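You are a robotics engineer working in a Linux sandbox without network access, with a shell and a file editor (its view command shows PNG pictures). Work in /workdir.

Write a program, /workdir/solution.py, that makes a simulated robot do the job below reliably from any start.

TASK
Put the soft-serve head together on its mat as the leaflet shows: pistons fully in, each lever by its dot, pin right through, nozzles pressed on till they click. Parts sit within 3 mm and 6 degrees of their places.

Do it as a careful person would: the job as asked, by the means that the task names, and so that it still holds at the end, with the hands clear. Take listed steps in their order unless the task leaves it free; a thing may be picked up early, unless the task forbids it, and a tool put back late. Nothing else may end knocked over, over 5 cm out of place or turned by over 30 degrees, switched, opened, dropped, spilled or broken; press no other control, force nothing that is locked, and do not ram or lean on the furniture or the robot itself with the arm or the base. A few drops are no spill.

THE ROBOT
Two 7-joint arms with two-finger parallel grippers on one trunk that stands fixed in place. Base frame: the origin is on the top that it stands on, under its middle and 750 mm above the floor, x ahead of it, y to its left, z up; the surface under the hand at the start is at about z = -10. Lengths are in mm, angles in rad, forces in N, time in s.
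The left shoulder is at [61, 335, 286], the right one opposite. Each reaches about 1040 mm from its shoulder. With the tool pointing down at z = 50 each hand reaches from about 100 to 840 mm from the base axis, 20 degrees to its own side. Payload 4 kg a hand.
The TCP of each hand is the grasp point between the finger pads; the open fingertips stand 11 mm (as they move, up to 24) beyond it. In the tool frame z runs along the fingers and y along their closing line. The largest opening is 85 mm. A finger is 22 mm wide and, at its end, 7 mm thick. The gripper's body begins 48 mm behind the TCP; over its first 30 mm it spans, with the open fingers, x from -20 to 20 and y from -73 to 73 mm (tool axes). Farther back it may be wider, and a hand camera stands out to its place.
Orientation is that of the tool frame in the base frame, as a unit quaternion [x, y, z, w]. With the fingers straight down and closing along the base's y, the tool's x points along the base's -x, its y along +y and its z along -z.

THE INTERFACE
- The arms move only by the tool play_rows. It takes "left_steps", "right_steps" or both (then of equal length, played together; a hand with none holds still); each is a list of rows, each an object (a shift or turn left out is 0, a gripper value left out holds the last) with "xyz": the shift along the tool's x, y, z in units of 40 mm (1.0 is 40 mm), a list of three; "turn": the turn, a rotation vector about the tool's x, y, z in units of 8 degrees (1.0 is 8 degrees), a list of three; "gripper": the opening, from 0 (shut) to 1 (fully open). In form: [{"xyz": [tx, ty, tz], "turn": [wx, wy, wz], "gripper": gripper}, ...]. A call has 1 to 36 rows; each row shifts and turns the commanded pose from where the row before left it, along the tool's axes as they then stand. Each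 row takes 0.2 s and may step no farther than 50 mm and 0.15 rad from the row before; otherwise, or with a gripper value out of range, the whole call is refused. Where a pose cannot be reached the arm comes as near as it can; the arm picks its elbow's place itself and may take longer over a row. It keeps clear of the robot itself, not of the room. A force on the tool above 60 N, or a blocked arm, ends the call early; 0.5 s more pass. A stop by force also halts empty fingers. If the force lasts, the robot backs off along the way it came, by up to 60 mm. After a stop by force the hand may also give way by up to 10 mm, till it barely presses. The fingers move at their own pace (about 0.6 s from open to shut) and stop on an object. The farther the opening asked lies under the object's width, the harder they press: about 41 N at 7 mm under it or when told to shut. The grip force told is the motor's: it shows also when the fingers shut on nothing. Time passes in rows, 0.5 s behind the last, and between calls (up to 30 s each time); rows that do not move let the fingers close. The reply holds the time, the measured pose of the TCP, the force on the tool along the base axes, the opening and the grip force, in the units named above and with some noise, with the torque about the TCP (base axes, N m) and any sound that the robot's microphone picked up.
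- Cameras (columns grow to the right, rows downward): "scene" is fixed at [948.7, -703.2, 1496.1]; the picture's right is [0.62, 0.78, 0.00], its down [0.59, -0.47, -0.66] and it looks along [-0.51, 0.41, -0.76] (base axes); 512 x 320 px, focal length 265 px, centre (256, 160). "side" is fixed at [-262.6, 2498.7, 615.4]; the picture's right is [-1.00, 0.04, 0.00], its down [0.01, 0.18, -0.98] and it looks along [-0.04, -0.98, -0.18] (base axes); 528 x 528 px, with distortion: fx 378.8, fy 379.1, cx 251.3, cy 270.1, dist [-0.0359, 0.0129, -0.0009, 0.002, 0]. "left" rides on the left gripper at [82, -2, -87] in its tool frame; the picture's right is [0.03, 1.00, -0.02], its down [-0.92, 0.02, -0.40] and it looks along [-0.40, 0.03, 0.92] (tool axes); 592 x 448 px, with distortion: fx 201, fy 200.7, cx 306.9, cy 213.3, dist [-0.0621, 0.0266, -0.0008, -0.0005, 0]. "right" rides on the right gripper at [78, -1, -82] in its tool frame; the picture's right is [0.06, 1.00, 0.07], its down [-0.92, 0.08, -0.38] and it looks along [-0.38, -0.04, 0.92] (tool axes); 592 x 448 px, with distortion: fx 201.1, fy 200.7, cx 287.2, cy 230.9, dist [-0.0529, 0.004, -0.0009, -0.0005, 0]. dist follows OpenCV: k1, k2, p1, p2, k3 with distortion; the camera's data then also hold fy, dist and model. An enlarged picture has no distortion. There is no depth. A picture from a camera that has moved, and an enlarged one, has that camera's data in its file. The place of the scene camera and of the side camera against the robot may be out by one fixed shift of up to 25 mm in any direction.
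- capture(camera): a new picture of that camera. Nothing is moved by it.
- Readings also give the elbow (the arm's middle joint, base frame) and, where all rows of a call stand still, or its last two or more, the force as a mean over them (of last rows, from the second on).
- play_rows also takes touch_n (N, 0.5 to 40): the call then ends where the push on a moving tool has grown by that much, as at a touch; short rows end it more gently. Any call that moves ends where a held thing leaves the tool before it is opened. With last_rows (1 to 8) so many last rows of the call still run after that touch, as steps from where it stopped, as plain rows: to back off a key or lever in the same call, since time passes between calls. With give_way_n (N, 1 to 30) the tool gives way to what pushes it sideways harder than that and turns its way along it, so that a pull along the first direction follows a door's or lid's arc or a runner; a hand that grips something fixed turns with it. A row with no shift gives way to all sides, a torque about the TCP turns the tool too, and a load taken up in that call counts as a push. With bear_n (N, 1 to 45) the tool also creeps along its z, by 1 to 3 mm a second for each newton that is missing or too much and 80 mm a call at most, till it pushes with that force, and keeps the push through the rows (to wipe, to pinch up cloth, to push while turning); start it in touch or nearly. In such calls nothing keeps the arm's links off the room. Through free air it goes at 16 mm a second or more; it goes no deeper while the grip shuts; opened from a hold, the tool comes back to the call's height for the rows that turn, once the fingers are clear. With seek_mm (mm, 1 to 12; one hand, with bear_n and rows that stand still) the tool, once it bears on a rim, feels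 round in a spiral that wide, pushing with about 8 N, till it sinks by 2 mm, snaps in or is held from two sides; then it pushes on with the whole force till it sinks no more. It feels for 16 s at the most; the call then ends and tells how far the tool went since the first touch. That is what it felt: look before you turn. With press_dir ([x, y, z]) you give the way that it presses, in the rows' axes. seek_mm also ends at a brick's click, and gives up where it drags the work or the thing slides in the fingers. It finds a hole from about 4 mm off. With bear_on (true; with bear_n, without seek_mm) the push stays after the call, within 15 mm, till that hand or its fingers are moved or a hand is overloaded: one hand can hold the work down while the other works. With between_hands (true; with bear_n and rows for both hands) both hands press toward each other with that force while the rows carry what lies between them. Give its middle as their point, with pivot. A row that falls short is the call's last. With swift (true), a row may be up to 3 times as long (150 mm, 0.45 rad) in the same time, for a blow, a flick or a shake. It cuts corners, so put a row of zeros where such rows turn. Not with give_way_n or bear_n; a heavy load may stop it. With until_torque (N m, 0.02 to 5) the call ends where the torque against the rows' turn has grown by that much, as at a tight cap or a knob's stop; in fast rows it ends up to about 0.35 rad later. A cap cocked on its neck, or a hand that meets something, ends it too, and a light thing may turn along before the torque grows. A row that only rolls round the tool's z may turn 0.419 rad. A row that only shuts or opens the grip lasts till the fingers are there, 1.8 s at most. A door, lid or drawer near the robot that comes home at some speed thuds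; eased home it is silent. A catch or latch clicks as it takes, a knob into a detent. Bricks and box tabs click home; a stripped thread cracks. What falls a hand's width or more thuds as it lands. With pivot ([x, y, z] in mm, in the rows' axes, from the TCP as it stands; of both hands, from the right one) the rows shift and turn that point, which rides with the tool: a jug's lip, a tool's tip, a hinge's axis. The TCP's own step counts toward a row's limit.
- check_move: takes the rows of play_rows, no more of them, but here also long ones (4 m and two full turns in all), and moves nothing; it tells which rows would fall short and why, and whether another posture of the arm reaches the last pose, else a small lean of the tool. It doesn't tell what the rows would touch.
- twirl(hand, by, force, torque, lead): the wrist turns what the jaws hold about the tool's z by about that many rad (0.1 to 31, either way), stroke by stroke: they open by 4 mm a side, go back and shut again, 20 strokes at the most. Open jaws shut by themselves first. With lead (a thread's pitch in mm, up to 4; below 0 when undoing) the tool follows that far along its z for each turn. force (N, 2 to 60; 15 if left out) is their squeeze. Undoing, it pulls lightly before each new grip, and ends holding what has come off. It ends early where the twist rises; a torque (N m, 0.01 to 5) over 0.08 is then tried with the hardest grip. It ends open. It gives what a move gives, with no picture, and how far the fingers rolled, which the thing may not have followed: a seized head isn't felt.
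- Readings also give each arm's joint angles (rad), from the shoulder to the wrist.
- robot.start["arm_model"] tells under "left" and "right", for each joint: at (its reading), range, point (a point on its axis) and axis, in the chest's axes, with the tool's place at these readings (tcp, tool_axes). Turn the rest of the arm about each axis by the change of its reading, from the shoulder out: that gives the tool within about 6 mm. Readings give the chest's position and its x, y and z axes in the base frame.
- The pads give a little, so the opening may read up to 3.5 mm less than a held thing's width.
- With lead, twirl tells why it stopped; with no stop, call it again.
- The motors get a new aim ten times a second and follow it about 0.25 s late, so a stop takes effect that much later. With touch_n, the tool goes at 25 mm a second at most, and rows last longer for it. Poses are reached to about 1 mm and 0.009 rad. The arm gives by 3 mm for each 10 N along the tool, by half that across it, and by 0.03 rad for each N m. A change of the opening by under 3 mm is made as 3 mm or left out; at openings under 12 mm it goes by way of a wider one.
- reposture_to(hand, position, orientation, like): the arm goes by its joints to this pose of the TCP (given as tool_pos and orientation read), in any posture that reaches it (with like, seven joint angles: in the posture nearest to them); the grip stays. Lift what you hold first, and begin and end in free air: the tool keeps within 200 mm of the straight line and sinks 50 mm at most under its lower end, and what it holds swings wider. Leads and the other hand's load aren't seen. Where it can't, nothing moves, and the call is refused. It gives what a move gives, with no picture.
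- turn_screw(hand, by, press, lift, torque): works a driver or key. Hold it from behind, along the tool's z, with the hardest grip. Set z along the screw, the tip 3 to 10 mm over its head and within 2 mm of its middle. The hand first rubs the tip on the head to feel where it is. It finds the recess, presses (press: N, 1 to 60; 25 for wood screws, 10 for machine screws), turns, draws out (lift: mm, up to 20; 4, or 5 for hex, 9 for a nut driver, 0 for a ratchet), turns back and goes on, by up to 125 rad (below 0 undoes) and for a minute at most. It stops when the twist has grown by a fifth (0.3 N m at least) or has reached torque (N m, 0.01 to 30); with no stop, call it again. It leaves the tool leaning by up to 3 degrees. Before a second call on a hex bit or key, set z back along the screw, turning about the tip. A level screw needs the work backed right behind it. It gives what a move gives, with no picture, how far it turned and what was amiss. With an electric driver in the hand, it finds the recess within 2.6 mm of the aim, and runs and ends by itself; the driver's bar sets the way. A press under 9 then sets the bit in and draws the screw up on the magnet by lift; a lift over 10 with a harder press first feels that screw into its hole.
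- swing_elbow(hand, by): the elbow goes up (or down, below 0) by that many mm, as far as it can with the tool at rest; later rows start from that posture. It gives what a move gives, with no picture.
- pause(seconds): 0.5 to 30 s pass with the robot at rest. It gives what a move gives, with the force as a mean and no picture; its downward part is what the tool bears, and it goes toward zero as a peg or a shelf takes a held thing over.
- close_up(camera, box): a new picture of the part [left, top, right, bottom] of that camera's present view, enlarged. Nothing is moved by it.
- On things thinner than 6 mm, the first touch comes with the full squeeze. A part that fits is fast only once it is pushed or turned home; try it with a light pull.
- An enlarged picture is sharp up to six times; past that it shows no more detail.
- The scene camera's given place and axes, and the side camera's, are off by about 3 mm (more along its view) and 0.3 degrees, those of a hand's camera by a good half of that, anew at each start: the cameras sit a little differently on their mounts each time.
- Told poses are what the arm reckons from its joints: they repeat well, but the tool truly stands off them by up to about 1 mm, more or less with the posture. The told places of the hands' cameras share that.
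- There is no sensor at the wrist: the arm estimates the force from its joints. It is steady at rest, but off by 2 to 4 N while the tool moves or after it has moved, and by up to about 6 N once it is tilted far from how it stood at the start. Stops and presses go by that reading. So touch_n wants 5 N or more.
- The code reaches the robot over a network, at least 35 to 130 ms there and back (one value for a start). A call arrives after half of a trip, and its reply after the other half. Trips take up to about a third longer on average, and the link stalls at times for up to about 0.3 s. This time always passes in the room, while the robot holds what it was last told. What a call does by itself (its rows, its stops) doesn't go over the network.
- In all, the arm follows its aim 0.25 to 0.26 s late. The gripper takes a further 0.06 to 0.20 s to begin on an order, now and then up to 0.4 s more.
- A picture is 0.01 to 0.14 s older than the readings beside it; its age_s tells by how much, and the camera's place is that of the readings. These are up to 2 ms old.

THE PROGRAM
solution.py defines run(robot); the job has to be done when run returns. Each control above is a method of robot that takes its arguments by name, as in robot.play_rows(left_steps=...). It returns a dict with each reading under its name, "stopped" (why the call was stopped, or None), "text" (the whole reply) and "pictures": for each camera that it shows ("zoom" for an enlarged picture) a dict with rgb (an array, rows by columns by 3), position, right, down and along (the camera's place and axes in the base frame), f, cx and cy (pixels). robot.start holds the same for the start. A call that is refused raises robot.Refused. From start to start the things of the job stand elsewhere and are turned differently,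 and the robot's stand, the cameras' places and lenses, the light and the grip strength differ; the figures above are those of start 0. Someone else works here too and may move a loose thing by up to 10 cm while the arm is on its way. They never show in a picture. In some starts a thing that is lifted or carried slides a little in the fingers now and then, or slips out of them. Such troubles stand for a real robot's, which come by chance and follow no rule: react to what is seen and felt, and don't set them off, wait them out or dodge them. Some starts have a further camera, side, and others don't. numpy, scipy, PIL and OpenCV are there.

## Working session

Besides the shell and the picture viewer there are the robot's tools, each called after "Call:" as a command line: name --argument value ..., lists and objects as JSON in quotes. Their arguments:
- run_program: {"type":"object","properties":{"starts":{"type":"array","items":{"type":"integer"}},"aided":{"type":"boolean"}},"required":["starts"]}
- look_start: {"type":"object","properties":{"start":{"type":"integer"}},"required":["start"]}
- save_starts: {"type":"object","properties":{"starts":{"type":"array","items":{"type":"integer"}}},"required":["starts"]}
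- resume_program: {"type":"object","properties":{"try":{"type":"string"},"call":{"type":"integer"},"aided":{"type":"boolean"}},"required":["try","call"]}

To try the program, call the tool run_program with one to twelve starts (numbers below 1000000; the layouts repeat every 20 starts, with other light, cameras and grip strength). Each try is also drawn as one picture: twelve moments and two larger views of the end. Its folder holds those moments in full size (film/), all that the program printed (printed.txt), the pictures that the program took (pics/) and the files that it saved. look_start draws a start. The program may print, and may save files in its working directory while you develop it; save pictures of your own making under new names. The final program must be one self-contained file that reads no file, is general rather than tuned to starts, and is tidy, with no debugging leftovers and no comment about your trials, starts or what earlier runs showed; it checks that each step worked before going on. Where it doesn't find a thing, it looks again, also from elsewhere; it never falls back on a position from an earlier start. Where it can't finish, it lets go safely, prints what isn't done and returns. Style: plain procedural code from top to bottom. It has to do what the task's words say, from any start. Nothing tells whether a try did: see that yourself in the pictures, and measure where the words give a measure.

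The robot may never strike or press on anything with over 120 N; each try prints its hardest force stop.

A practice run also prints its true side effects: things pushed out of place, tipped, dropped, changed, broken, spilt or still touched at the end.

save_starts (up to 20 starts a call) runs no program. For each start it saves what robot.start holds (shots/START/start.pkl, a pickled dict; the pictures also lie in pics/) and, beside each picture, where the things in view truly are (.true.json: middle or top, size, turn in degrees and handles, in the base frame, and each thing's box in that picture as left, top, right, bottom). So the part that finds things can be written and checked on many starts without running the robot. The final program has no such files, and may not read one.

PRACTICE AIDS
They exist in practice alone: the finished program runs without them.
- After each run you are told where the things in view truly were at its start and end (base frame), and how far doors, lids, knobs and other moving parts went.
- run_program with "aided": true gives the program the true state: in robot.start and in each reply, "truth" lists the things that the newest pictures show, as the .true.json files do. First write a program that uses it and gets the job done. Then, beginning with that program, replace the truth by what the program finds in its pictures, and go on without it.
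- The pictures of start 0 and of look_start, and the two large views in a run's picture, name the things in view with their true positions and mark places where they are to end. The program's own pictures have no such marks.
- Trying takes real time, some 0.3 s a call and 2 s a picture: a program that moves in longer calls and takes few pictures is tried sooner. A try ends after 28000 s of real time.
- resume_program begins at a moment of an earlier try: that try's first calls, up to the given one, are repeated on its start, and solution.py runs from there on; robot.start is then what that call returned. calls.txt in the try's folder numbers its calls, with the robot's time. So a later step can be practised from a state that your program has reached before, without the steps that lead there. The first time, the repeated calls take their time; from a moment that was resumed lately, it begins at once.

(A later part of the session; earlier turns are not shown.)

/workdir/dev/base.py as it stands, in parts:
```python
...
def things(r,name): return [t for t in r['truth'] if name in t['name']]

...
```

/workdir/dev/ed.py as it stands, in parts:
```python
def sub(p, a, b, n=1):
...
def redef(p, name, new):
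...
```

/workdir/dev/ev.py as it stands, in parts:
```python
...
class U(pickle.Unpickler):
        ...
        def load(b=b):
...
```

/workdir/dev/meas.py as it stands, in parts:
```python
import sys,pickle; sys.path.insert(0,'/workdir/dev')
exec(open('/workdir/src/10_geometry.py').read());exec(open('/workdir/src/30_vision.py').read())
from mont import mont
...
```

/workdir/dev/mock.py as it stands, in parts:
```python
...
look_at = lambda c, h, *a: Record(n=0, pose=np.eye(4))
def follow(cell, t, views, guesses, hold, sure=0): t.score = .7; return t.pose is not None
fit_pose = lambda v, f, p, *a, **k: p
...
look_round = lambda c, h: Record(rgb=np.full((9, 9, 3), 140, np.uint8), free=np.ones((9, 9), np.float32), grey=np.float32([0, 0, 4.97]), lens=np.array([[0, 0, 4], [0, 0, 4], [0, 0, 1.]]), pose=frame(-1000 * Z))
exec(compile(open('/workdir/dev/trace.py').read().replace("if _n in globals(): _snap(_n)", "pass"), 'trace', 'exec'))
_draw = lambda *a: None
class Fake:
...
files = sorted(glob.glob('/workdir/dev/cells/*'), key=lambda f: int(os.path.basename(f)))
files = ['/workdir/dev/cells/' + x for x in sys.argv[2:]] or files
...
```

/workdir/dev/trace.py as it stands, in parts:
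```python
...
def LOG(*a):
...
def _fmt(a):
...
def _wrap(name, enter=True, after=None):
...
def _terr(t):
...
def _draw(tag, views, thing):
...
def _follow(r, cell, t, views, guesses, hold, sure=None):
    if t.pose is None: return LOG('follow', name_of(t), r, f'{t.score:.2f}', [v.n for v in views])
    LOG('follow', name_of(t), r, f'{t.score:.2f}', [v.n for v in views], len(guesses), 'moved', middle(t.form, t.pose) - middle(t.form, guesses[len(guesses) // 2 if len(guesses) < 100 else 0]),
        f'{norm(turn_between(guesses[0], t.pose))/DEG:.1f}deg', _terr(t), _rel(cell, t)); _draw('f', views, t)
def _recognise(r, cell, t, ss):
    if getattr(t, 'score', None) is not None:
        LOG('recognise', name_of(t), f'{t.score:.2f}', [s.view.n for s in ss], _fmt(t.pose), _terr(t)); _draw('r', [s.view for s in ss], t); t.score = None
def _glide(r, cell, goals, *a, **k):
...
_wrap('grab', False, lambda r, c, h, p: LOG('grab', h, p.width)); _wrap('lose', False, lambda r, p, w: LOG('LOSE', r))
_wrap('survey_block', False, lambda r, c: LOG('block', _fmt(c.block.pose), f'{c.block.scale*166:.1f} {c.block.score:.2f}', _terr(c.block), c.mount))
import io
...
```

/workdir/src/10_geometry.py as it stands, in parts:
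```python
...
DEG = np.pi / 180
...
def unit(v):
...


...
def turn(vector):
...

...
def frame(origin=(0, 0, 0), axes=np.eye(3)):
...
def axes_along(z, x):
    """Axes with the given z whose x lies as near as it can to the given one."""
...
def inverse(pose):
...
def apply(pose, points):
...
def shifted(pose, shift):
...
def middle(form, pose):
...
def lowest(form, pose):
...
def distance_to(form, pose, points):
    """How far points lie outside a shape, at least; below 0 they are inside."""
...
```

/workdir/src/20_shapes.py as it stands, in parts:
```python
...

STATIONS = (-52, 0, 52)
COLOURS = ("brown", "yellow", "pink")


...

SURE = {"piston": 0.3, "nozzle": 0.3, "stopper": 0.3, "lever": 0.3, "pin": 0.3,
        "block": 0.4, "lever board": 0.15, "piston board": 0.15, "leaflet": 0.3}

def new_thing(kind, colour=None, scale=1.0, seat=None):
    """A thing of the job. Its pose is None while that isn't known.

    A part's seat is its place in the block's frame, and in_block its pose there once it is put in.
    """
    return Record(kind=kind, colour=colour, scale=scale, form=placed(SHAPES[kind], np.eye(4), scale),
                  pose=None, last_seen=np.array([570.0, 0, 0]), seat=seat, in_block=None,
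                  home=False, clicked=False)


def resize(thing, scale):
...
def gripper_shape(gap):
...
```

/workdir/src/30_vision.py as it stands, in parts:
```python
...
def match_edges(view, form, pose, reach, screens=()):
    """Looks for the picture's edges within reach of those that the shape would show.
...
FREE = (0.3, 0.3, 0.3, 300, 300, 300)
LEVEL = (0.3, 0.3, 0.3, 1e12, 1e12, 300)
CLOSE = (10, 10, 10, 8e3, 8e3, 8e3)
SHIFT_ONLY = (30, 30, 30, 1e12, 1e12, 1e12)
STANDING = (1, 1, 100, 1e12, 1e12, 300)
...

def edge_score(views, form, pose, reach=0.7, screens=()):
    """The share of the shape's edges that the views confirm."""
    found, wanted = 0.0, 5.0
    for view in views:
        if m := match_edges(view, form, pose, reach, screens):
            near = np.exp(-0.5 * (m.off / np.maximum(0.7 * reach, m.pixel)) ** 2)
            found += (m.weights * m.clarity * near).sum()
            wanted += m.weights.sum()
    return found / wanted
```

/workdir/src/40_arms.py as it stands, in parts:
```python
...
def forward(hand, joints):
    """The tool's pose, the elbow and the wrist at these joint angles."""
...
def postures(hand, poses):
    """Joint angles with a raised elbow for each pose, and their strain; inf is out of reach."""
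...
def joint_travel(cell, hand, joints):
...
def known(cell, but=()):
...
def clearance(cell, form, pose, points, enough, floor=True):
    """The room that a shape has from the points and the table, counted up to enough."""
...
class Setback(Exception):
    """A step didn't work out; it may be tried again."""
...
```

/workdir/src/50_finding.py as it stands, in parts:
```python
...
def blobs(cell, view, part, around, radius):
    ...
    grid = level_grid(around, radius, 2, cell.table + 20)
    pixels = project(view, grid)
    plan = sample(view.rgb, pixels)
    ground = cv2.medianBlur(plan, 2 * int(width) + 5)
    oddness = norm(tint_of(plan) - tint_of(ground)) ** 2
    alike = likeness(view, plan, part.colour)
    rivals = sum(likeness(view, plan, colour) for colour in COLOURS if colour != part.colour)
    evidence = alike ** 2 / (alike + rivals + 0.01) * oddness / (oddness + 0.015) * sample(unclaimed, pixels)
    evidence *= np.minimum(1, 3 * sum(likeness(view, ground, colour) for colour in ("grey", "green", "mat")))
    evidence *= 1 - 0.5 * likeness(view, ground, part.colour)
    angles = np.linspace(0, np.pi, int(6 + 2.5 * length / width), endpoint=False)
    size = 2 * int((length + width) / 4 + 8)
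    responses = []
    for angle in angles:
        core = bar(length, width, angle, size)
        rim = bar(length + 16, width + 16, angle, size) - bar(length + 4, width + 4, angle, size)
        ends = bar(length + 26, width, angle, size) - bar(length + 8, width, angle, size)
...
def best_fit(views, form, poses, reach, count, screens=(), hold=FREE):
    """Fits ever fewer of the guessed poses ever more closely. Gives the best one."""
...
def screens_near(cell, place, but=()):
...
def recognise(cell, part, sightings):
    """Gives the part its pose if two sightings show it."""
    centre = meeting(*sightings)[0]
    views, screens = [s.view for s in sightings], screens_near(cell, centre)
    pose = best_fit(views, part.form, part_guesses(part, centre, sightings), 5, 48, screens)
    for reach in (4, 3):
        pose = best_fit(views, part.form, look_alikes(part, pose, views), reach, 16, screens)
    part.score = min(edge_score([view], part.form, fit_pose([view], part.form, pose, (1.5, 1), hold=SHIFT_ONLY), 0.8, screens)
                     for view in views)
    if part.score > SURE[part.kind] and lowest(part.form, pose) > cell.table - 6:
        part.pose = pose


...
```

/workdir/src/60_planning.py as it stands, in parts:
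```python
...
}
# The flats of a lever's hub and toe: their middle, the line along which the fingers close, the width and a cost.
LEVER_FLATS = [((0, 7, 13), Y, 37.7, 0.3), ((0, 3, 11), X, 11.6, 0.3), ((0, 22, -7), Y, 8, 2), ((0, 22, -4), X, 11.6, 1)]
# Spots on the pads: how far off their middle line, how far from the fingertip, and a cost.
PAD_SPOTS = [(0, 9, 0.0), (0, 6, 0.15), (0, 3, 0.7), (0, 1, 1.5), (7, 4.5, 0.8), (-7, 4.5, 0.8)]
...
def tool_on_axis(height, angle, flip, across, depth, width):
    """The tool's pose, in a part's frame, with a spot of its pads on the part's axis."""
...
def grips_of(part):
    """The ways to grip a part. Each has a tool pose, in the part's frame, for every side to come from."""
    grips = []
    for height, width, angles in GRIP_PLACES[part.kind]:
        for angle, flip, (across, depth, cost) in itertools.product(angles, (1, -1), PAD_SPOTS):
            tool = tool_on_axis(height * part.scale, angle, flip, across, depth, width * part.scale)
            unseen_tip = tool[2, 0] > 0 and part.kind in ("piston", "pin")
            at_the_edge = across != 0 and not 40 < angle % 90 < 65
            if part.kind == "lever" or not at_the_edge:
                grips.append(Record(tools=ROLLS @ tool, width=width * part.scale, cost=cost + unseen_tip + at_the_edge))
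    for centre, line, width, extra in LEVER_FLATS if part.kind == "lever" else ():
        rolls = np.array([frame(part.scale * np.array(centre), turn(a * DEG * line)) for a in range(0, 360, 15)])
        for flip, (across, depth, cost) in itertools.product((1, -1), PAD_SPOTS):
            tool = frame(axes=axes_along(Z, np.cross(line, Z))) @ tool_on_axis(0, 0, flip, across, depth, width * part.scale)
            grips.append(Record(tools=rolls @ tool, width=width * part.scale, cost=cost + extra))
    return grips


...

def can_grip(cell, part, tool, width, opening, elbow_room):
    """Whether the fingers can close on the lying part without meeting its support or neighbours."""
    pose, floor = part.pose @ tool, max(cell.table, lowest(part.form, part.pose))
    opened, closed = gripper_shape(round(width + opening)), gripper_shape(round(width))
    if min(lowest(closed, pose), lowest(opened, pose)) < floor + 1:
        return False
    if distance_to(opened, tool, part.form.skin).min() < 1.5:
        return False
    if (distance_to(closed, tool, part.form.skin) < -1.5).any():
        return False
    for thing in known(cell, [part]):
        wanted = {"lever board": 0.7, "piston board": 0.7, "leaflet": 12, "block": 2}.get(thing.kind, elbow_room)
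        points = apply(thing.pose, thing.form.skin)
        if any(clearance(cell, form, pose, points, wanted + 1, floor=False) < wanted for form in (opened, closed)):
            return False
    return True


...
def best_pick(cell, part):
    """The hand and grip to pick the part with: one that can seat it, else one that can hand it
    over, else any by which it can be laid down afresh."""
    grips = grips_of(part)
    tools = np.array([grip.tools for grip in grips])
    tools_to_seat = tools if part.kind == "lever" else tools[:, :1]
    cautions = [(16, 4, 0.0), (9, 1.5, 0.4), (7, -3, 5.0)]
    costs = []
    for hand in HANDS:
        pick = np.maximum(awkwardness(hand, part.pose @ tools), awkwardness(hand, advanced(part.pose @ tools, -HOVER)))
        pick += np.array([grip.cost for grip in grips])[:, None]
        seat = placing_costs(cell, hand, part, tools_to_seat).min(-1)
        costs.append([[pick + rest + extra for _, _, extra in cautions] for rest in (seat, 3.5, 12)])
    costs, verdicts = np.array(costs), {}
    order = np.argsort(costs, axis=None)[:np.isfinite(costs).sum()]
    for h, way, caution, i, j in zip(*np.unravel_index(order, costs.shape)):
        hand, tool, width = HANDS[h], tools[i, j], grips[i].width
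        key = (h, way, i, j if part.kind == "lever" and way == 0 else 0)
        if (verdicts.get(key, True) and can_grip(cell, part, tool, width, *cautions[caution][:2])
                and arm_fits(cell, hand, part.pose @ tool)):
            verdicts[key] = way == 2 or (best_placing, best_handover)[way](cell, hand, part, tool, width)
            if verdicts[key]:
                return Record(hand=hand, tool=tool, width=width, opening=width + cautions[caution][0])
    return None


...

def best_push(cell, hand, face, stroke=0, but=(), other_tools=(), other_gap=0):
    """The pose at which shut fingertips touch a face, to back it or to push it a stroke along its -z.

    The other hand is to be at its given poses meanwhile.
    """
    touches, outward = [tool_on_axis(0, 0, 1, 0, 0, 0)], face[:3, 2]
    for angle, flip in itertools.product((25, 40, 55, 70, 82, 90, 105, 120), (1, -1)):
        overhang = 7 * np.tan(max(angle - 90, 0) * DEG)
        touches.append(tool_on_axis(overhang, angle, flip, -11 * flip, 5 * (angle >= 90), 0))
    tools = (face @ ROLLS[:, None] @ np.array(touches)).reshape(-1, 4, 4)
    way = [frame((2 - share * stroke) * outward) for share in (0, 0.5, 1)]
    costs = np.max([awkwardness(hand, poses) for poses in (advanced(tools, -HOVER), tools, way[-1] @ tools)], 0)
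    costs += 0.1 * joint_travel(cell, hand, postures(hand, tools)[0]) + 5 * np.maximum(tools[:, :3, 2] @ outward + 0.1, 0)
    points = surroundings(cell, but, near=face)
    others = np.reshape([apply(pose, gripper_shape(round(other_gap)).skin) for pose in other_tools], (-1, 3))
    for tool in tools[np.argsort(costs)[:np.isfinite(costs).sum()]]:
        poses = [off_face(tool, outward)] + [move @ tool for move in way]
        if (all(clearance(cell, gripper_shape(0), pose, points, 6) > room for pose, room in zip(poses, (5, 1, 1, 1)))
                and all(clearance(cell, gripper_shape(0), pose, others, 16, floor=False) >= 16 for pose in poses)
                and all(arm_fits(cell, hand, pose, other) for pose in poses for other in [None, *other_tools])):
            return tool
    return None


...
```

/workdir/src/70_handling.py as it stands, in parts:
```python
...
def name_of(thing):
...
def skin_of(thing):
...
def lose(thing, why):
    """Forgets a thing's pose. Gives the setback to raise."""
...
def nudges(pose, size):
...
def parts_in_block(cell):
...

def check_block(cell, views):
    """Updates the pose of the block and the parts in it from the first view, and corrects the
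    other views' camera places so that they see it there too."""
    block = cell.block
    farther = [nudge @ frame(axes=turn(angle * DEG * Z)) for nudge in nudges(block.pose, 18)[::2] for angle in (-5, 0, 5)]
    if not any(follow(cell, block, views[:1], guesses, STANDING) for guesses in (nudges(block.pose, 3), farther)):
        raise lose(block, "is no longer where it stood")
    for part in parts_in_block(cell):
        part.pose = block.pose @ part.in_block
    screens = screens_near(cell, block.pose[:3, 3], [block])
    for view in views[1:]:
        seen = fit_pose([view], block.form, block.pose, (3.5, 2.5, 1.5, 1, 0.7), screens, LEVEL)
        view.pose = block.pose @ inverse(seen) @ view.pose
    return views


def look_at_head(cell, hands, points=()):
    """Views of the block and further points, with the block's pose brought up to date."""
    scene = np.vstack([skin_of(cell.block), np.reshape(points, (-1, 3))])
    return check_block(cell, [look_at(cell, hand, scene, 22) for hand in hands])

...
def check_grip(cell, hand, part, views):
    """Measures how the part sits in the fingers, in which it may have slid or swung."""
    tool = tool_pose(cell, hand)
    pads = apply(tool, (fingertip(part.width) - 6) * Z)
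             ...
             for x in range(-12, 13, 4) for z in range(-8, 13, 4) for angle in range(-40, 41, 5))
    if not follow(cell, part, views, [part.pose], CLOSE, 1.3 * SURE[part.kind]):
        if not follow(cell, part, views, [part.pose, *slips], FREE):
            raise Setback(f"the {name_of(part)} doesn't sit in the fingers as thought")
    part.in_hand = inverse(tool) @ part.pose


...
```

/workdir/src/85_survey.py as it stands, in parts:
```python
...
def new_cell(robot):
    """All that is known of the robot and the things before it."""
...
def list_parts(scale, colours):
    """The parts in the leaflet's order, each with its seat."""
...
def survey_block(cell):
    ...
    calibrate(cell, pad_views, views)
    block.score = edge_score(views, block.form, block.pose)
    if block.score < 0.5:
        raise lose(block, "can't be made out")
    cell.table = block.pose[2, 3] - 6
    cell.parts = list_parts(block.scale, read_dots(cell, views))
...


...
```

View /workdir/v/a.jpg

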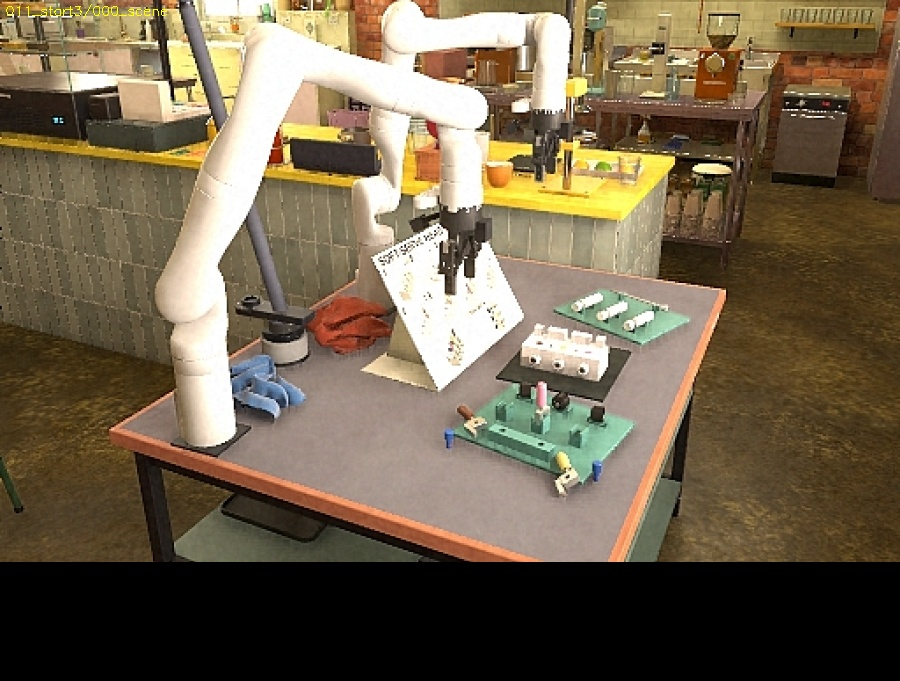

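```bash
cd /workdir && python - <<'E'
exec(open('/workdir/dev/ed.py').read())
P='60_planning.py'
sub(P,'''# The flats of a lever's hub and toe: their middle, the line along which the fingers close, the width and a cost.
LEVER_FLATS = [((0, 7, 13), Y, 37.7, 0.3), ((0, 3, 11), X, 11.6, 0.3), ((0, 22, -7), Y, 8, 2), ((0, 22, -4), X, 11.6, 1)]
''','''# Pairs of flat faces: their middle, the line along which the fingers close, the width and a cost.
FLATS = {
    "lever": [((0, 7, 13), Y, 37.7, 0.3), ((0, 3, 11), X, 11.6, 0.3), ((0, 22, -7), Y, 8, 2),
              ((0, 22, -4), X, 11.6, 1), ((0, 20, 2.5), Z, 37, 3), ((0, -16, 11), Z, 22, 2)],
    "nozzle": [((0, 0, 11.5), Z, 23, 1)],
    "stopper": [((0, 0, 17.5), Z, 35, 1)],
}
# Ever bolder ways to go for a part: extra opening, room kept from loose parts and from the boards, and a cost.
CAUTIONS = [(16, 4, 0.7, 0), (9, 1.5, 0.7, 0.4), (9, 1.5, -0.7, 3), (6, -3, -1.5, 14)]
''')
sub(P,'''in LEVER_FLATS if part.kind == "lever" else ():''','''in FLATS.get(part.kind, ()):''')
sub(P,'''            tool = frame(axes=axes_along(Z, np.cross(line, Z))) @ tool_on_axis(0, 0, flip, across, depth, width * part.scale)
''','''            tool = closing @ tool_on_axis(0, 0, flip, across, depth, width * part.scale)
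''')
sub(P,'''        for flip, (across, depth, cost) in itertools.product((1, -1), PAD_SPOTS):
''','''        closing = frame(axes=np.stack([np.roll(line, -1), line, np.roll(line, 1)], 1))
        for flip, (across, depth, cost) in itertools.product((1, -1), PAD_SPOTS):
''')
redef(P,'can_grip','''
def can_grip(cell, part, tool, width, opening, from_parts, from_boards):
    """Whether the fingers can close on the lying part without meeting its support or neighbours."""
    pose, floor = part.pose @ tool, max(cell.table, lowest(part.form, part.pose))
    opened, closed = gripper_shape(round(width + opening)), gripper_shape(round(width))
    if min(lowest(closed, pose), lowest(opened, pose)) < floor + 1:
        return False
    if distance_to(opened, tool, part.form.skin).min() < 1.5 or distance_to(closed, tool, part.form.skin).min() < -1.5:
        return False
    for thing in known(cell, [part]):
        wanted = from_parts if thing.colour else {"leaflet": 12, "block": 2}.get(thing.kind, from_boards)
        if any(clearance(cell, form, pose, skin_of(thing), 15, floor=False) < wanted for form in (opened, closed)):
            return False
    return True
''')
sub(P,'''    cautions = [(16, 4, 0.0), (9, 1.5, 0.4), (7, -3, 5.0)]
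''','')
sub(P,'for _, _, extra in cautions]','for *_, extra in CAUTIONS]')
sub(P,'*cautions[caution][:2])','*CAUTIONS[caution][:3])')
sub(P,'width + cautions[caution][0]','width + CAUTIONS[caution][0]')
sub(P,'''def best_push(''','''def wrist_lever(hand, joints, way):
    """The longest lever by which a push at the fingertips loads one of the wrist's joints, which are the weakest."""
    tool, elbow, wrist = forward(hand, joints)
    torque, forearm = np.cross(tool[:3, 3] - wrist, way), unit(wrist - elbow)
    return max(abs(torque @ forearm), abs(torque @ unit(np.cross(forearm, tool[:3, 2]))))


def best_push(''')
sub(P,'''    costs += 0.1 * joint_travel(cell, hand, postures(hand, tools)[0]) + 5 * np.maximum(tools[:, :3, 2] @ outward + 0.1, 0)
''','''    joints = postures(hand, tools)[0]
    costs += np.maximum([wrist_lever(hand, q, outward) - 150 for q in joints], 0) / 50
    costs += 5 * np.maximum(tools[:, :3, 2] @ outward + 0.1, 0) + 0.3 * tools[:, :3, 0] @ outward
    costs += 0.1 * joint_travel(cell, hand, joints)
''')
H='70_handling.py'
redef(H,'follow','''
def follow(cell, thing, views, guesses, hold, least=0.0):
    """Updates a thing's pose if the views show it near one of the guesses. Tells how well they do, else 0."""
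    screens = screens_near(cell, middle(thing.form, guesses[0]), [thing])
    pose = best_fit(views, thing.form, guesses, 3.5, 6, screens, hold)
    score = edge_score(views, thing.form, pose, 0.7, screens)
    if score < max(least, SURE):
        return 0.0
    thing.pose = pose
    return score
''')
redef(H,'check_block','''
def check_block(cell, views):
    """Updates the pose of the block and the parts in it from the first view that can show it, and
    corrects the other views' camera places so that they see it there too."""
    block, screens = cell.block, screens_near(cell, cell.block.pose[:3, 3], [cell.block])
    usable = [view for view in views
              if (m := match_edges(view, block.form, block.pose, 1, screens)) and m.weights.sum() > 25]
    if usable:
        pose = shifted(block.pose, (cell.table + MAT - block.pose[2, 3]) * Z)
        farther = [nudge @ frame(axes=turn(angle * DEG * Z)) for nudge in nudges(pose, 24)[::2] for angle in (-6, 0, 6)]
        tries = (([pose], 0.55), (nudges(pose, 3), 0.5), (farther, 0.4))
        if not any(follow(cell, block, usable[:1], guesses, STANDING, least) for guesses, least in tries):
            raise lose(block, "is no longer where it stood")
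    for part in parts_in_block(cell):
        part.pose = block.pose @ part.in_block
    for view in usable[1:]:
        seen = fit_pose([view], block.form, block.pose, (3.5, 2.5, 1.5, 1, 0.7), screens, LEVEL)
        view.pose = block.pose @ inverse(seen) @ view.pose
    return views
''')
sub(H,'''    if not follow(cell, part, views, [part.pose], CLOSE, 1.3 * SURE[part.kind]):
        if not follow(cell, part, views, [part.pose, *slips], FREE):
            raise Setback(f"the {name_of(part)} doesn't sit in the fingers as thought")
''','''    score = follow(cell, part, views, [part.pose], CLOSE)
    if score < CLEAR and not (follow(cell, part, views, list(slips), FREE, score + 0.12) or score):
        raise Setback(f"the {name_of(part)} doesn't sit in the fingers as thought")
''')
s=open('src/20_shapes.py').read(); a=s.index('SURE = {'); b=s.index('def new_thing'); open('src/20_shapes.py','w').write(s[:a]+s[b:])
sub('20_shapes.py','STATIONS = (-52, 0, 52)\n','MAT = 6\nSTATIONS = (-52, 0, 52)\n')
sub('30_vision.py','def edge_score(','''# Scores above which a part is taken as seen, and as seen beyond doubt.
SURE, CLEAR = 0.3, 0.42


def edge_score(''')
F='50_finding.py'
sub(F,'''    part.score = min(edge_score([view], part.form, fit_pose([view], part.form, pose, (1.5, 1), hold=SHIFT_ONLY), 0.8, screens)
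                     for view in views)
    if part.score > SURE[part.kind] and''','''    refits = [fit_pose([view], part.form, pose, (1.5, 1), hold=SHIFT_ONLY) for view in views]
    score = min(edge_score([view], part.form, refit, 0.8, screens) for view, refit in zip(views, refits))
    if score > SURE and''')
sub(F,'''for colour in ("grey", "green", "mat")))''','''for colour in {"grey", "green", "mat", "white"} - {part.colour}))''')
S='85_survey.py'
sub(S,'''    block.score = edge_score(views, block.form, block.pose)
    if block.score < 0.5:''','''    if edge_score(views, block.form, block.pose) < 0.5:''')
sub(S,'block.pose[2, 3] - 6','block.pose[2, 3] - MAT')
s=open('dev/trace.py').read()
s=s.replace("f'{t.score:.2f}', [v.n for v in views]","f'{_S.sc[-1]:.2f}', [v.n for v in views]").replace("name_of(t), r, f'","name_of(t), bool(r), f'")
s=s.replace("""    if getattr(t, 'score', None) is not None:
        LOG('recognise', name_of(t), f'{t.score:.2f}', [s.view.n for s in ss], _fmt(t.pose), _terr(t)); _draw('r', [s.view for s in ss], t); t.score = None""","""    LOG('recognise', name_of(t), f'{min(_S.sc)*100:.0f}%', [s.view.n for s in ss], _fmt(t.pose), _terr(t)); _draw('r', [s.view for s in ss], t)
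_S.sc = collections.deque([0], 2); _wrap('edge_score', False, lambda r, *a: _S.sc.append(r))""").replace("{c.block.score:.2f}","{_S.sc[-1]:.2f}")
open('dev/trace.py','w').write(s)
s=open('dev/mock.py').read()
s=s.replace("t.score = .7; return t.pose is not None","return .7 * (t.pose is not None)\nmatch_edges = lambda *a: None")
open('dev/mock.py','w').write(s)
E
cat > dev/mc.py <<'E'
"""Monte Carlo: parts lying flat anywhere on the lever board"""
exec(open('/workdir/dev/mock.py').read().split('for f in files[int')[0])
rng=np.random.default_rng(int(sys.argv[1])); res=collections.Counter(); files = sorted(glob.glob('/workdir/dev/cells/*')); t0=time.time()
while time.time()-t0<200:
    d = pickle.load(open(rng.choice(files), 'rb')); camera_in_tool = lambda s, h: d['camera'][h]
    cell = new_cell(Fake(d['reading'])); cell.table = d['table']; cell.parts = list_parts(d['things'][0][2], COLOURS); cell.things += cell.parts + [new_thing(t[0]) for t in d['things'][14:]]
    for t, (k, c, s, p) in zip(cell.things, d['things']): resize(t, s); t.pose = p if c is None else None
    part=cell.parts[rng.choice([3,6,8])]; B=cell.things[-1]
    for _ in range(200):
        pose=B.pose@frame((rng.uniform(-100,100),rng.uniform(-90,90),0),turn(rng.uniform(0,7)*Z)@axes_along(X,Z*rng.choice([1,-1])))
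        pose=shifted(pose,(B.pose[2,3]+9.6*B.scale-lowest(part.form,pose))*Z)
        if distance_to(B.form,B.pose,apply(pose,part.form.skin)).min()>-0.3: break
    part.pose=pose; t=time.time(); r=best_pick(cell,part); res[part.kind, r and round(r.opening-r.width)]+=1; res['tmax']=max(res['tmax'],round(time.time()-t))
    if not r: print(part.kind,_fmt(inverse(B.pose)@pose))
print(sorted(res.items(),key=str))
E
bash dev/par.sh mc
```

```text
[('tmax', 82), (('lever', 16), 8), (('nozzle', 16), 5), (('nozzle', 9), 2), (('stopper', 16), 5), (('stopper', 9), 3)]
[('tmax', 66), (('lever', 16), 9), (('lever', 9), 3), (('nozzle', 16), 7), (('stopper', 16), 11), (('stopper', 9), 1)]
```

```bash
cd /workdir && wc -l src/*.py && cat src/10_geometry.py src/20_shapes.py
```

```text
  221 src/10_geometry.py
  123 src/20_shapes.py
  140 src/30_vision.py
  296 src/40_arms.py
  315 src/50_finding.py
  248 src/60_planning.py
  218 src/70_handling.py
  243 src/80_job.py
  112 src/85_survey.py
 1916 total
"""Puts the soft-serve head together: pistons, nozzles, stoppers, levers and pin.

Things are found by fitting the edges of their shapes to the hand cameras' pictures.
Lengths are in mm. A pose is a 4 x 4 matrix in the base frame.
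"""
import collections
import functools
import itertools
from types import SimpleNamespace as Record

import cv2
import numpy as np
from scipy.spatial.transform import Rotation

X, Y, Z = np.eye(3)
DEG = np.pi / 180


# ---------------------------------------------------------------- poses

def norm(v):
    return np.linalg.norm(v, axis=-1)


def unit(v):
    v = np.asarray(v, float)
    return v / np.maximum(norm(v), 1e-9)[..., None]


def dot(a, b):
    return (a * b).sum(-1)


def turn(vector):
    return Rotation.from_rotvec(vector).as_matrix()


def turn_between(a, b):
    """Rotation vector, in base axes, that turns pose a like pose b."""
    return Rotation.from_matrix(b[:3, :3] @ a[:3, :3].T).as_rotvec()


def frame(origin=(0, 0, 0), axes=np.eye(3)):
    pose = np.eye(4)
    pose[:3, :3], pose[:3, 3] = axes, origin
    return pose


def axes_along(z, x):
    """Axes with the given z whose x lies as near as it can to the given one."""
    z = unit(z)
    y = np.cross(z, x)
    y = unit(y if norm(y) > 1e-6 else np.cross(z, np.roll(x, 1)))
    return np.stack([np.cross(y, z), y, z], 1)


def inverse(pose):
    return frame(-pose[:3, :3].T @ pose[:3, 3], pose[:3, :3].T)


def apply(pose, points):
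    return np.asarray(points, float) @ pose[:3, :3].T + pose[:3, 3]


def shifted(pose, shift):
    return frame(pose[:3, 3] + shift, pose[:3, :3])


def advanced(pose, distance):
    """The pose, or each of many, moved along its own z."""
    return pose @ frame(distance * Z)


def turned(pose, vector, pivot):
    return frame(pivot, turn(vector)) @ shifted(pose, -pivot)


def heading(angle):
    return np.array([np.cos(angle), np.sin(angle), 0.0])


# ---------------------------------------------------------------- shapes

def shape(edges=(), walls=(), hulls=(), skin=()):
    """A shape is known by samples.

    edges: place, direction and the normals of the two faces that meet there.
    walls: centre, axis, radius and taper of round surfaces.
    hulls: the planes of convex pieces.  skin: points all over it.
    """
    hulls = list(hulls)
    return Record(edges=np.reshape(edges, (-1, 12)), walls=np.reshape(walls, (-1, 8)),
                  hulls=hulls, skin=np.reshape(skin, (-1, 3)),
                  planes=np.vstack(hulls + [np.zeros((0, 4))]),
                  firsts=np.cumsum([0] + [len(hull) for hull in hulls])[:-1])


def join(pieces):
    return shape(np.vstack([p.edges for p in pieces]), np.vstack([p.walls for p in pieces]),
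                 [hull for p in pieces for hull in p.hulls], np.vstack([p.skin for p in pieces]))


def placed(form, pose, scale=1.0):
    """The shape scaled about its origin and then moved to a pose."""
    axes, origin = pose[:3, :3], pose[:3, 3]
    edges = (form.edges.reshape(-1, 3) @ axes.T).reshape(-1, 12)
    edges[:, :3] = scale * edges[:, :3] + origin
    walls = np.c_[apply(pose, scale * form.walls[:, :3]), form.walls[:, 3:6] @ axes.T,
                  scale * form.walls[:, 6], form.walls[:, 7]]
    hulls = [np.c_[h[:, :3] @ axes.T, scale * h[:, 3] + h[:, :3] @ axes.T @ origin]
             for h in form.hulls]
    return shape(edges, walls, hulls, apply(pose, scale * form.skin))


def fractions(length, spacing):
    count = max(1, int(length / spacing + 0.37))
    return (np.arange(count)[:, None] + 0.5) / count


def spokes(count):
    angles = 2 * np.pi * np.arange(count) / count
    return np.c_[np.cos(angles), np.sin(angles), np.zeros(count)]


def box(xs, ys, zs, spacing=2.5):
    spans = np.sort(np.array([xs, ys, zs], float), axis=1)
    sizes, axes = spans[:, 1] - spans[:, 0], np.eye(3)
    edges = []
    for (a, b, c), i, j in itertools.product([(0, 1, 2), (1, 2, 0), (2, 0, 1)], (0, 1), (0, 1)):
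        steps = spans[a, 0] + sizes[a] * fractions(sizes[a], spacing)
        points = steps * axes[a] + spans[b, i] * axes[b] + spans[c, j] * axes[c]
        rest = np.r_[axes[a], (2 * i - 1) * axes[b], (2 * j - 1) * axes[c]]
        edges.append(np.c_[points, np.tile(rest, (len(points), 1))])
    ticks = [np.linspace(*span, 2 + int(size / spacing / 1.5)) for span, size in zip(spans, sizes)]
    grid = np.stack(np.meshgrid(*ticks), -1).reshape(-1, 3)
    skin = grid[((grid == spans[:, 0]) | (grid == spans[:, 1])).any(1)]
    hull = np.c_[np.r_[-axes, axes], np.r_[-spans[:, 0], spans[:, 1]]]
    return shape(np.vstack(edges), hulls=[hull], skin=skin)


def circle(centre, normal, radius):
    """A dot or the mouth of a hole on a flat face."""
    out = spokes(20)
    up = np.tile(Z, (20, 1))
    flat = shape(np.c_[radius * out, np.cross(Z, out), up, up])
    return placed(flat, frame(centre, axes_along(normal, X)))


def lathe(profile, spacing=2.0):
    """A round body about z, from (z, radius) pairs with z rising."""
    profile = np.array(profile, float)
    closed = np.r_[[[profile[0, 0], 0]], profile, [[profile[-1, 0], 0]]]
    runs = unit(np.diff(closed, axis=0))
    out, sides = spokes(24), spokes(12)
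    edges, walls, hulls, skin = [], [], [], [closed[[0, -1], :1] * Z]
    for (z, radius), below, above in zip(profile, runs, runs[1:]):
        edges.append(np.c_[radius * out + z * Z, np.cross(Z, out),
                           below[0] * out - below[1] * Z, above[0] * out - above[1] * Z])
        skin.append(radius * out + z * Z)
    for (z0, r0), (z1, r1) in zip(profile, profile[1:]):
        if z1 > z0:
            taper = (r1 - r0) / (z1 - z0)
            for z in z0 + (z1 - z0) * fractions(z1 - z0, spacing)[:, 0]:
                walls.append([0, 0, z, 0, 0, 1, r0 + taper * (z - z0), taper])
            for z in z0 + (z1 - z0) * fractions(z1 - z0, 2 * spacing)[:, 0]:
                skin.append((r0 + taper * (z - z0)) * sides + z * Z)
            mantle = np.c_[sides - taper * Z, np.full(12, 0.98 * r0 - taper * z0)]
            hulls.append(np.r_[mantle / np.hypot(1, taper), [[0, 0, -1, -z0], [0, 0, 1, z1]]])
    return shape(np.vstack(edges), walls, hulls, np.vstack(skin))


def middle(form, pose):
    return apply(pose, (form.skin.min(0) + form.skin.max(0)) / 2)


def lowest(form, pose):
    return (form.skin @ pose[2, :3]).min() + pose[2, 3]


def distance_to(form, pose, points):
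    """How far points lie outside a shape, at least; below 0 they are inside."""
    heights = apply(inverse(pose), points) @ form.planes[:, :3].T - form.planes[:, 3]
    return np.maximum.reduceat(heights, form.firsts, axis=1).min(1)


def hides(form, pose, eye, points):
    """Which of the points the shape hides from the eye."""
    into = inverse(pose)
    normals, offsets = form.planes[:, :3], form.planes[:, 3] - 0.4
    near = apply(into, points) @ normals.T - offsets
    far = apply(into, eye) @ normals.T - offsets
    crossing = near / (near - far + 1e-9)
    enters = np.maximum.reduceat(np.where(near > far, crossing, 0), form.firsts, axis=1)
    leaves = np.minimum.reduceat(np.where(near > far, 1, crossing), form.firsts, axis=1)
    return ((np.maximum(enters, 0) < leaves) & (leaves < 1)).any(1)


def outline(form, pose, eye):
    """Places, directions and weights of a shape's edges as seen from the eye."""
    eye = apply(inverse(pose), eye)
    edges, walls = form.edges, form.walls
    view = unit(eye - edges[:, :3])
    first, second = dot(view, edges[:, 6:9]), dot(view, edges[:, 9:])
    flatness = dot(edges[:, 6:9], edges[:, 9:])
    crease = np.where(flatness > 0.999, first > 0.2, np.where(flatness < 0.5, 0.4, 0.1))
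    weights = np.where(np.minimum(first, second) > 0, crease, np.maximum(first, second) > 0)
    centre, axis, radius, taper = walls[:, :3], walls[:, 3:6], walls[:, 6:7], walls[:, 7:]
    height = dot(eye - centre, axis)[:, None]
    across = eye - centre - height * axis
    cosine = (radius + taper * height) / np.maximum(norm(across)[:, None], 1e-6)
    sine = np.sqrt(np.maximum(1 - cosine ** 2, 0))
    points, directions, weights = [edges[:, :3]], [edges[:, 3:6]], [weights]
    for side in (-1, 1):
        out = cosine * unit(across) + side * sine * np.cross(axis, unit(across))
        points.append(centre + radius * out)
        directions.append(axis + taper * out)
        weights.append(1.0 * (sine[:, 0] > 0.1))
    return (apply(pose, np.vstack(points)), np.vstack(directions) @ pose[:3, :3].T,
            np.concatenate(weights))


# ---------------------------------------------------------------- the things, at nominal size
# Block: x runs along the row of bores, y from the spouts to the bores' mouths, z up from its foot.
# Parts: z runs from the end that goes in first (a lever: from its hub's foot) to the outer end.

MAT = 6
STATIONS = (-52, 0, 52)
COLOURS = ("brown", "yellow", "pink")


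def block_shape():
    pieces = [box((-83, 83), (-36, 36), (0, 48), 3)]
    for side in (-1, 1):
        pieces.append(circle((26 * side, -15, 48), Z, 5.2))
        for inner, outer in ((6.6, 45.4), (58.6, 74.9)):
            pieces += [box((inner * side, outer * side), (18.2, 35.9), (48, 67.7)),
                       circle((inner * side, 28, 59), -side * X, 3.6),
                       circle((outer * side, 28, 59), side * X, 3.6)]
    spout = lathe([(0, 11), (10, 11), (12, 9)])
    for x in STATIONS:
        pieces += [circle((x, -12, 48.1), Z, 7.5), circle((x, 36, 24), Y, 11.5),
                   circle((x, -48, 24), -Y, 6.5),
                   placed(spout, frame((x, -36, 24), axes_along(-Y, X)))]
    return join(pieces)


def lever_shape():
    return join([box((-5.8, 5.8), (-11.9, 15.9), (0.1, 21.9)), box((-5.8, 5.8), (16, 25.8), (7, 18.9)),
                 box((-5.8, 5.8), (18, 26), (-13, 7)), box((-4, 4), (20, 24), (-17, -16)),
                 circle((5.8, 4, 11), X, 4.2), circle((-5.8, 4, 11), -X, 4.2),
                 lathe([(22, 4), (33, 4), (33, 6.8), (37, 8.5), (71.2, 8.5), (75, 6)])])


def piston_shape():
    body = lathe([(0, 8.5), (2.5, 11), (69.7, 11), (69.7, 6), (81.3, 6), (81.3, 11), (93, 11),
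                  (94, 10)], 3)
    return join([body] + [shape(lathe([(z - 0.5, 11), (z + 0.5, 11)]).edges) for z in (9, 56)])


def lever_board_shape():
    pieces = [box((-130, 130), (-110, 110), (0, 9.5), 3.5), box((-60, 60), (-95, -71), (9.5, 32))]
    for x in (-75, 0, 75):
        pieces += [box((x - 12, x + 12), (-28, -2), (9.5, 30)), box((x - 15, x + 15), (55, 75), (9.5, 13))]
        for side in (-1, 1):
            pieces += [box((x + 6.7 * side, x + 12 * side), (-28, -2), (30, 40)),
                       box((x + 15.5 * side, x + 19.5 * side), (55, 75), (9.5, 25))]
    return join(pieces)


def piston_board_shape():
    pieces = [box((-130, 130), (-100, 100), (0, 9.5), 3.5)]
    for x, y, side in itertools.product((-75, 0, 75), (-22, -66), (-1, 1)):
        pieces.append(box((x + 11.4 * side, x + 15.7 * side), (y - 4, y + 4), (9.5, 26)))
    for x, side in itertools.product((-50, 50), (-1, 1)):
        pieces.append(box((x - 4, x + 4), (72 + 3.5 * side, 72 + 9.6 * side), (9.5, 29.5)))
    return join(pieces)


def leaflet_shape():
    """The sheet, facing along x with the middle of its foot at the origin, and the room that its stand takes."""
    sheet = placed(box((-3, 0), (-210, 210), (0, 297), 10), frame(axes=turn(-27 * DEG * Y)))
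    return join([sheet, shape(skin=box((-190, -70), (-210, 210), (0, 130), 16).skin)])


SHAPES = {
    "block": block_shape(),
    "piston": piston_shape(),
    "nozzle": join([lathe([(0, 15), (18, 15), (23, 9)]), circle((0, 0, 0), -Z, 11.5)]),
    "stopper": lathe([(0, 3.6), (2, 4.75), (19.3, 4.75), (19.3, 8), (33.4, 8), (34.9, 6.5)], 1.2),
    "lever": lever_shape(),
    "pin": join([lathe([(0, 0.6), (6, 2.8)], 0.5), lathe([(6, 2.8), (154, 2.8)], 5),
                 lathe([(154, 8), (169, 8), (170, 7)], 1)]),
    "lever board": lever_board_shape(),
    "piston board": piston_board_shape(),
    "leaflet": leaflet_shape(),
}


def new_thing(kind, colour=None, scale=1.0, seat=None):
    """A thing of the job. Its pose is None while that isn't known.

    A part's seat is its place in the block's frame, and in_block its pose there once it is put in.
    """
    return Record(kind=kind, colour=colour, scale=scale, form=placed(SHAPES[kind], np.eye(4), scale),
                  pose=None, last_seen=np.array([570.0, 0, 0]), seat=seat, in_block=None,
                  home=False, clicked=False)


def resize(thing, scale):
    thing.scale, thing.form = scale, placed(SHAPES[thing.kind], np.eye(4), scale)


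def fingertip(gap):
    """How far the fingertips stand beyond the TCP at an opening."""
    return np.sqrt(57.15 ** 2 - (gap / 2 - 5.8) ** 2) - 32.6


def pads_shape():
    """The open fingers' pads in the tool frame, with only their straight, free edges."""
    pads = join([box((-11, 11), (42.6 * side, 50.1 * side), (-26.3, 11.2), 1.5) for side in (-1, 1)])
    x, y, z = pads.edges[:, :3].T
    pads.edges = pads.edges[((abs(x) < 6) | (z < 6)) & ((abs(y) < 50) | (z > 0))]
    return pads


PADS = pads_shape()


@functools.cache
def gripper_shape(gap):
    half, tip = gap / 2, fingertip(gap)
    pieces = [box((-20, 20), (-42, 42), (-95, -48), 8), lathe([(-230, 42), (-150, 39), (-92, 39)], 8),
              box((-55, -30), (-18, 18), (-122, -78), 8), box((62, 102), (-25, 25), (-120, -76), 8),
              box((30, 70), (-15, 15), (-128, -98), 8), box((30, 74), (-48, 48), (-165, -132), 8)]
    for side in (-1, 1):
        pieces += [box((-11, 11), (side * half, side * (half + 7.5)), (tip - 38, tip)),
                   box((-8, 8), (side * (half + 7), side * (half + 13.5)), (tip - 40, tip - 6), 4),
                   box((-14, 14), (side * half, side * (half + 16)), (tip - 60, tip - 37), 4),
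                   box((-14, 14), (side * (half + 14), side * (half + 34)), (-60, tip - 43), 4),
                   box((-20, 20), (side * 8, side * (half + 14)), (-80, tip - 58), 6),
                   box((-14, 14), (side * 40, side * (62 + 0.3 * half)), (-95, -38), 6)]
    return join(pieces)
```

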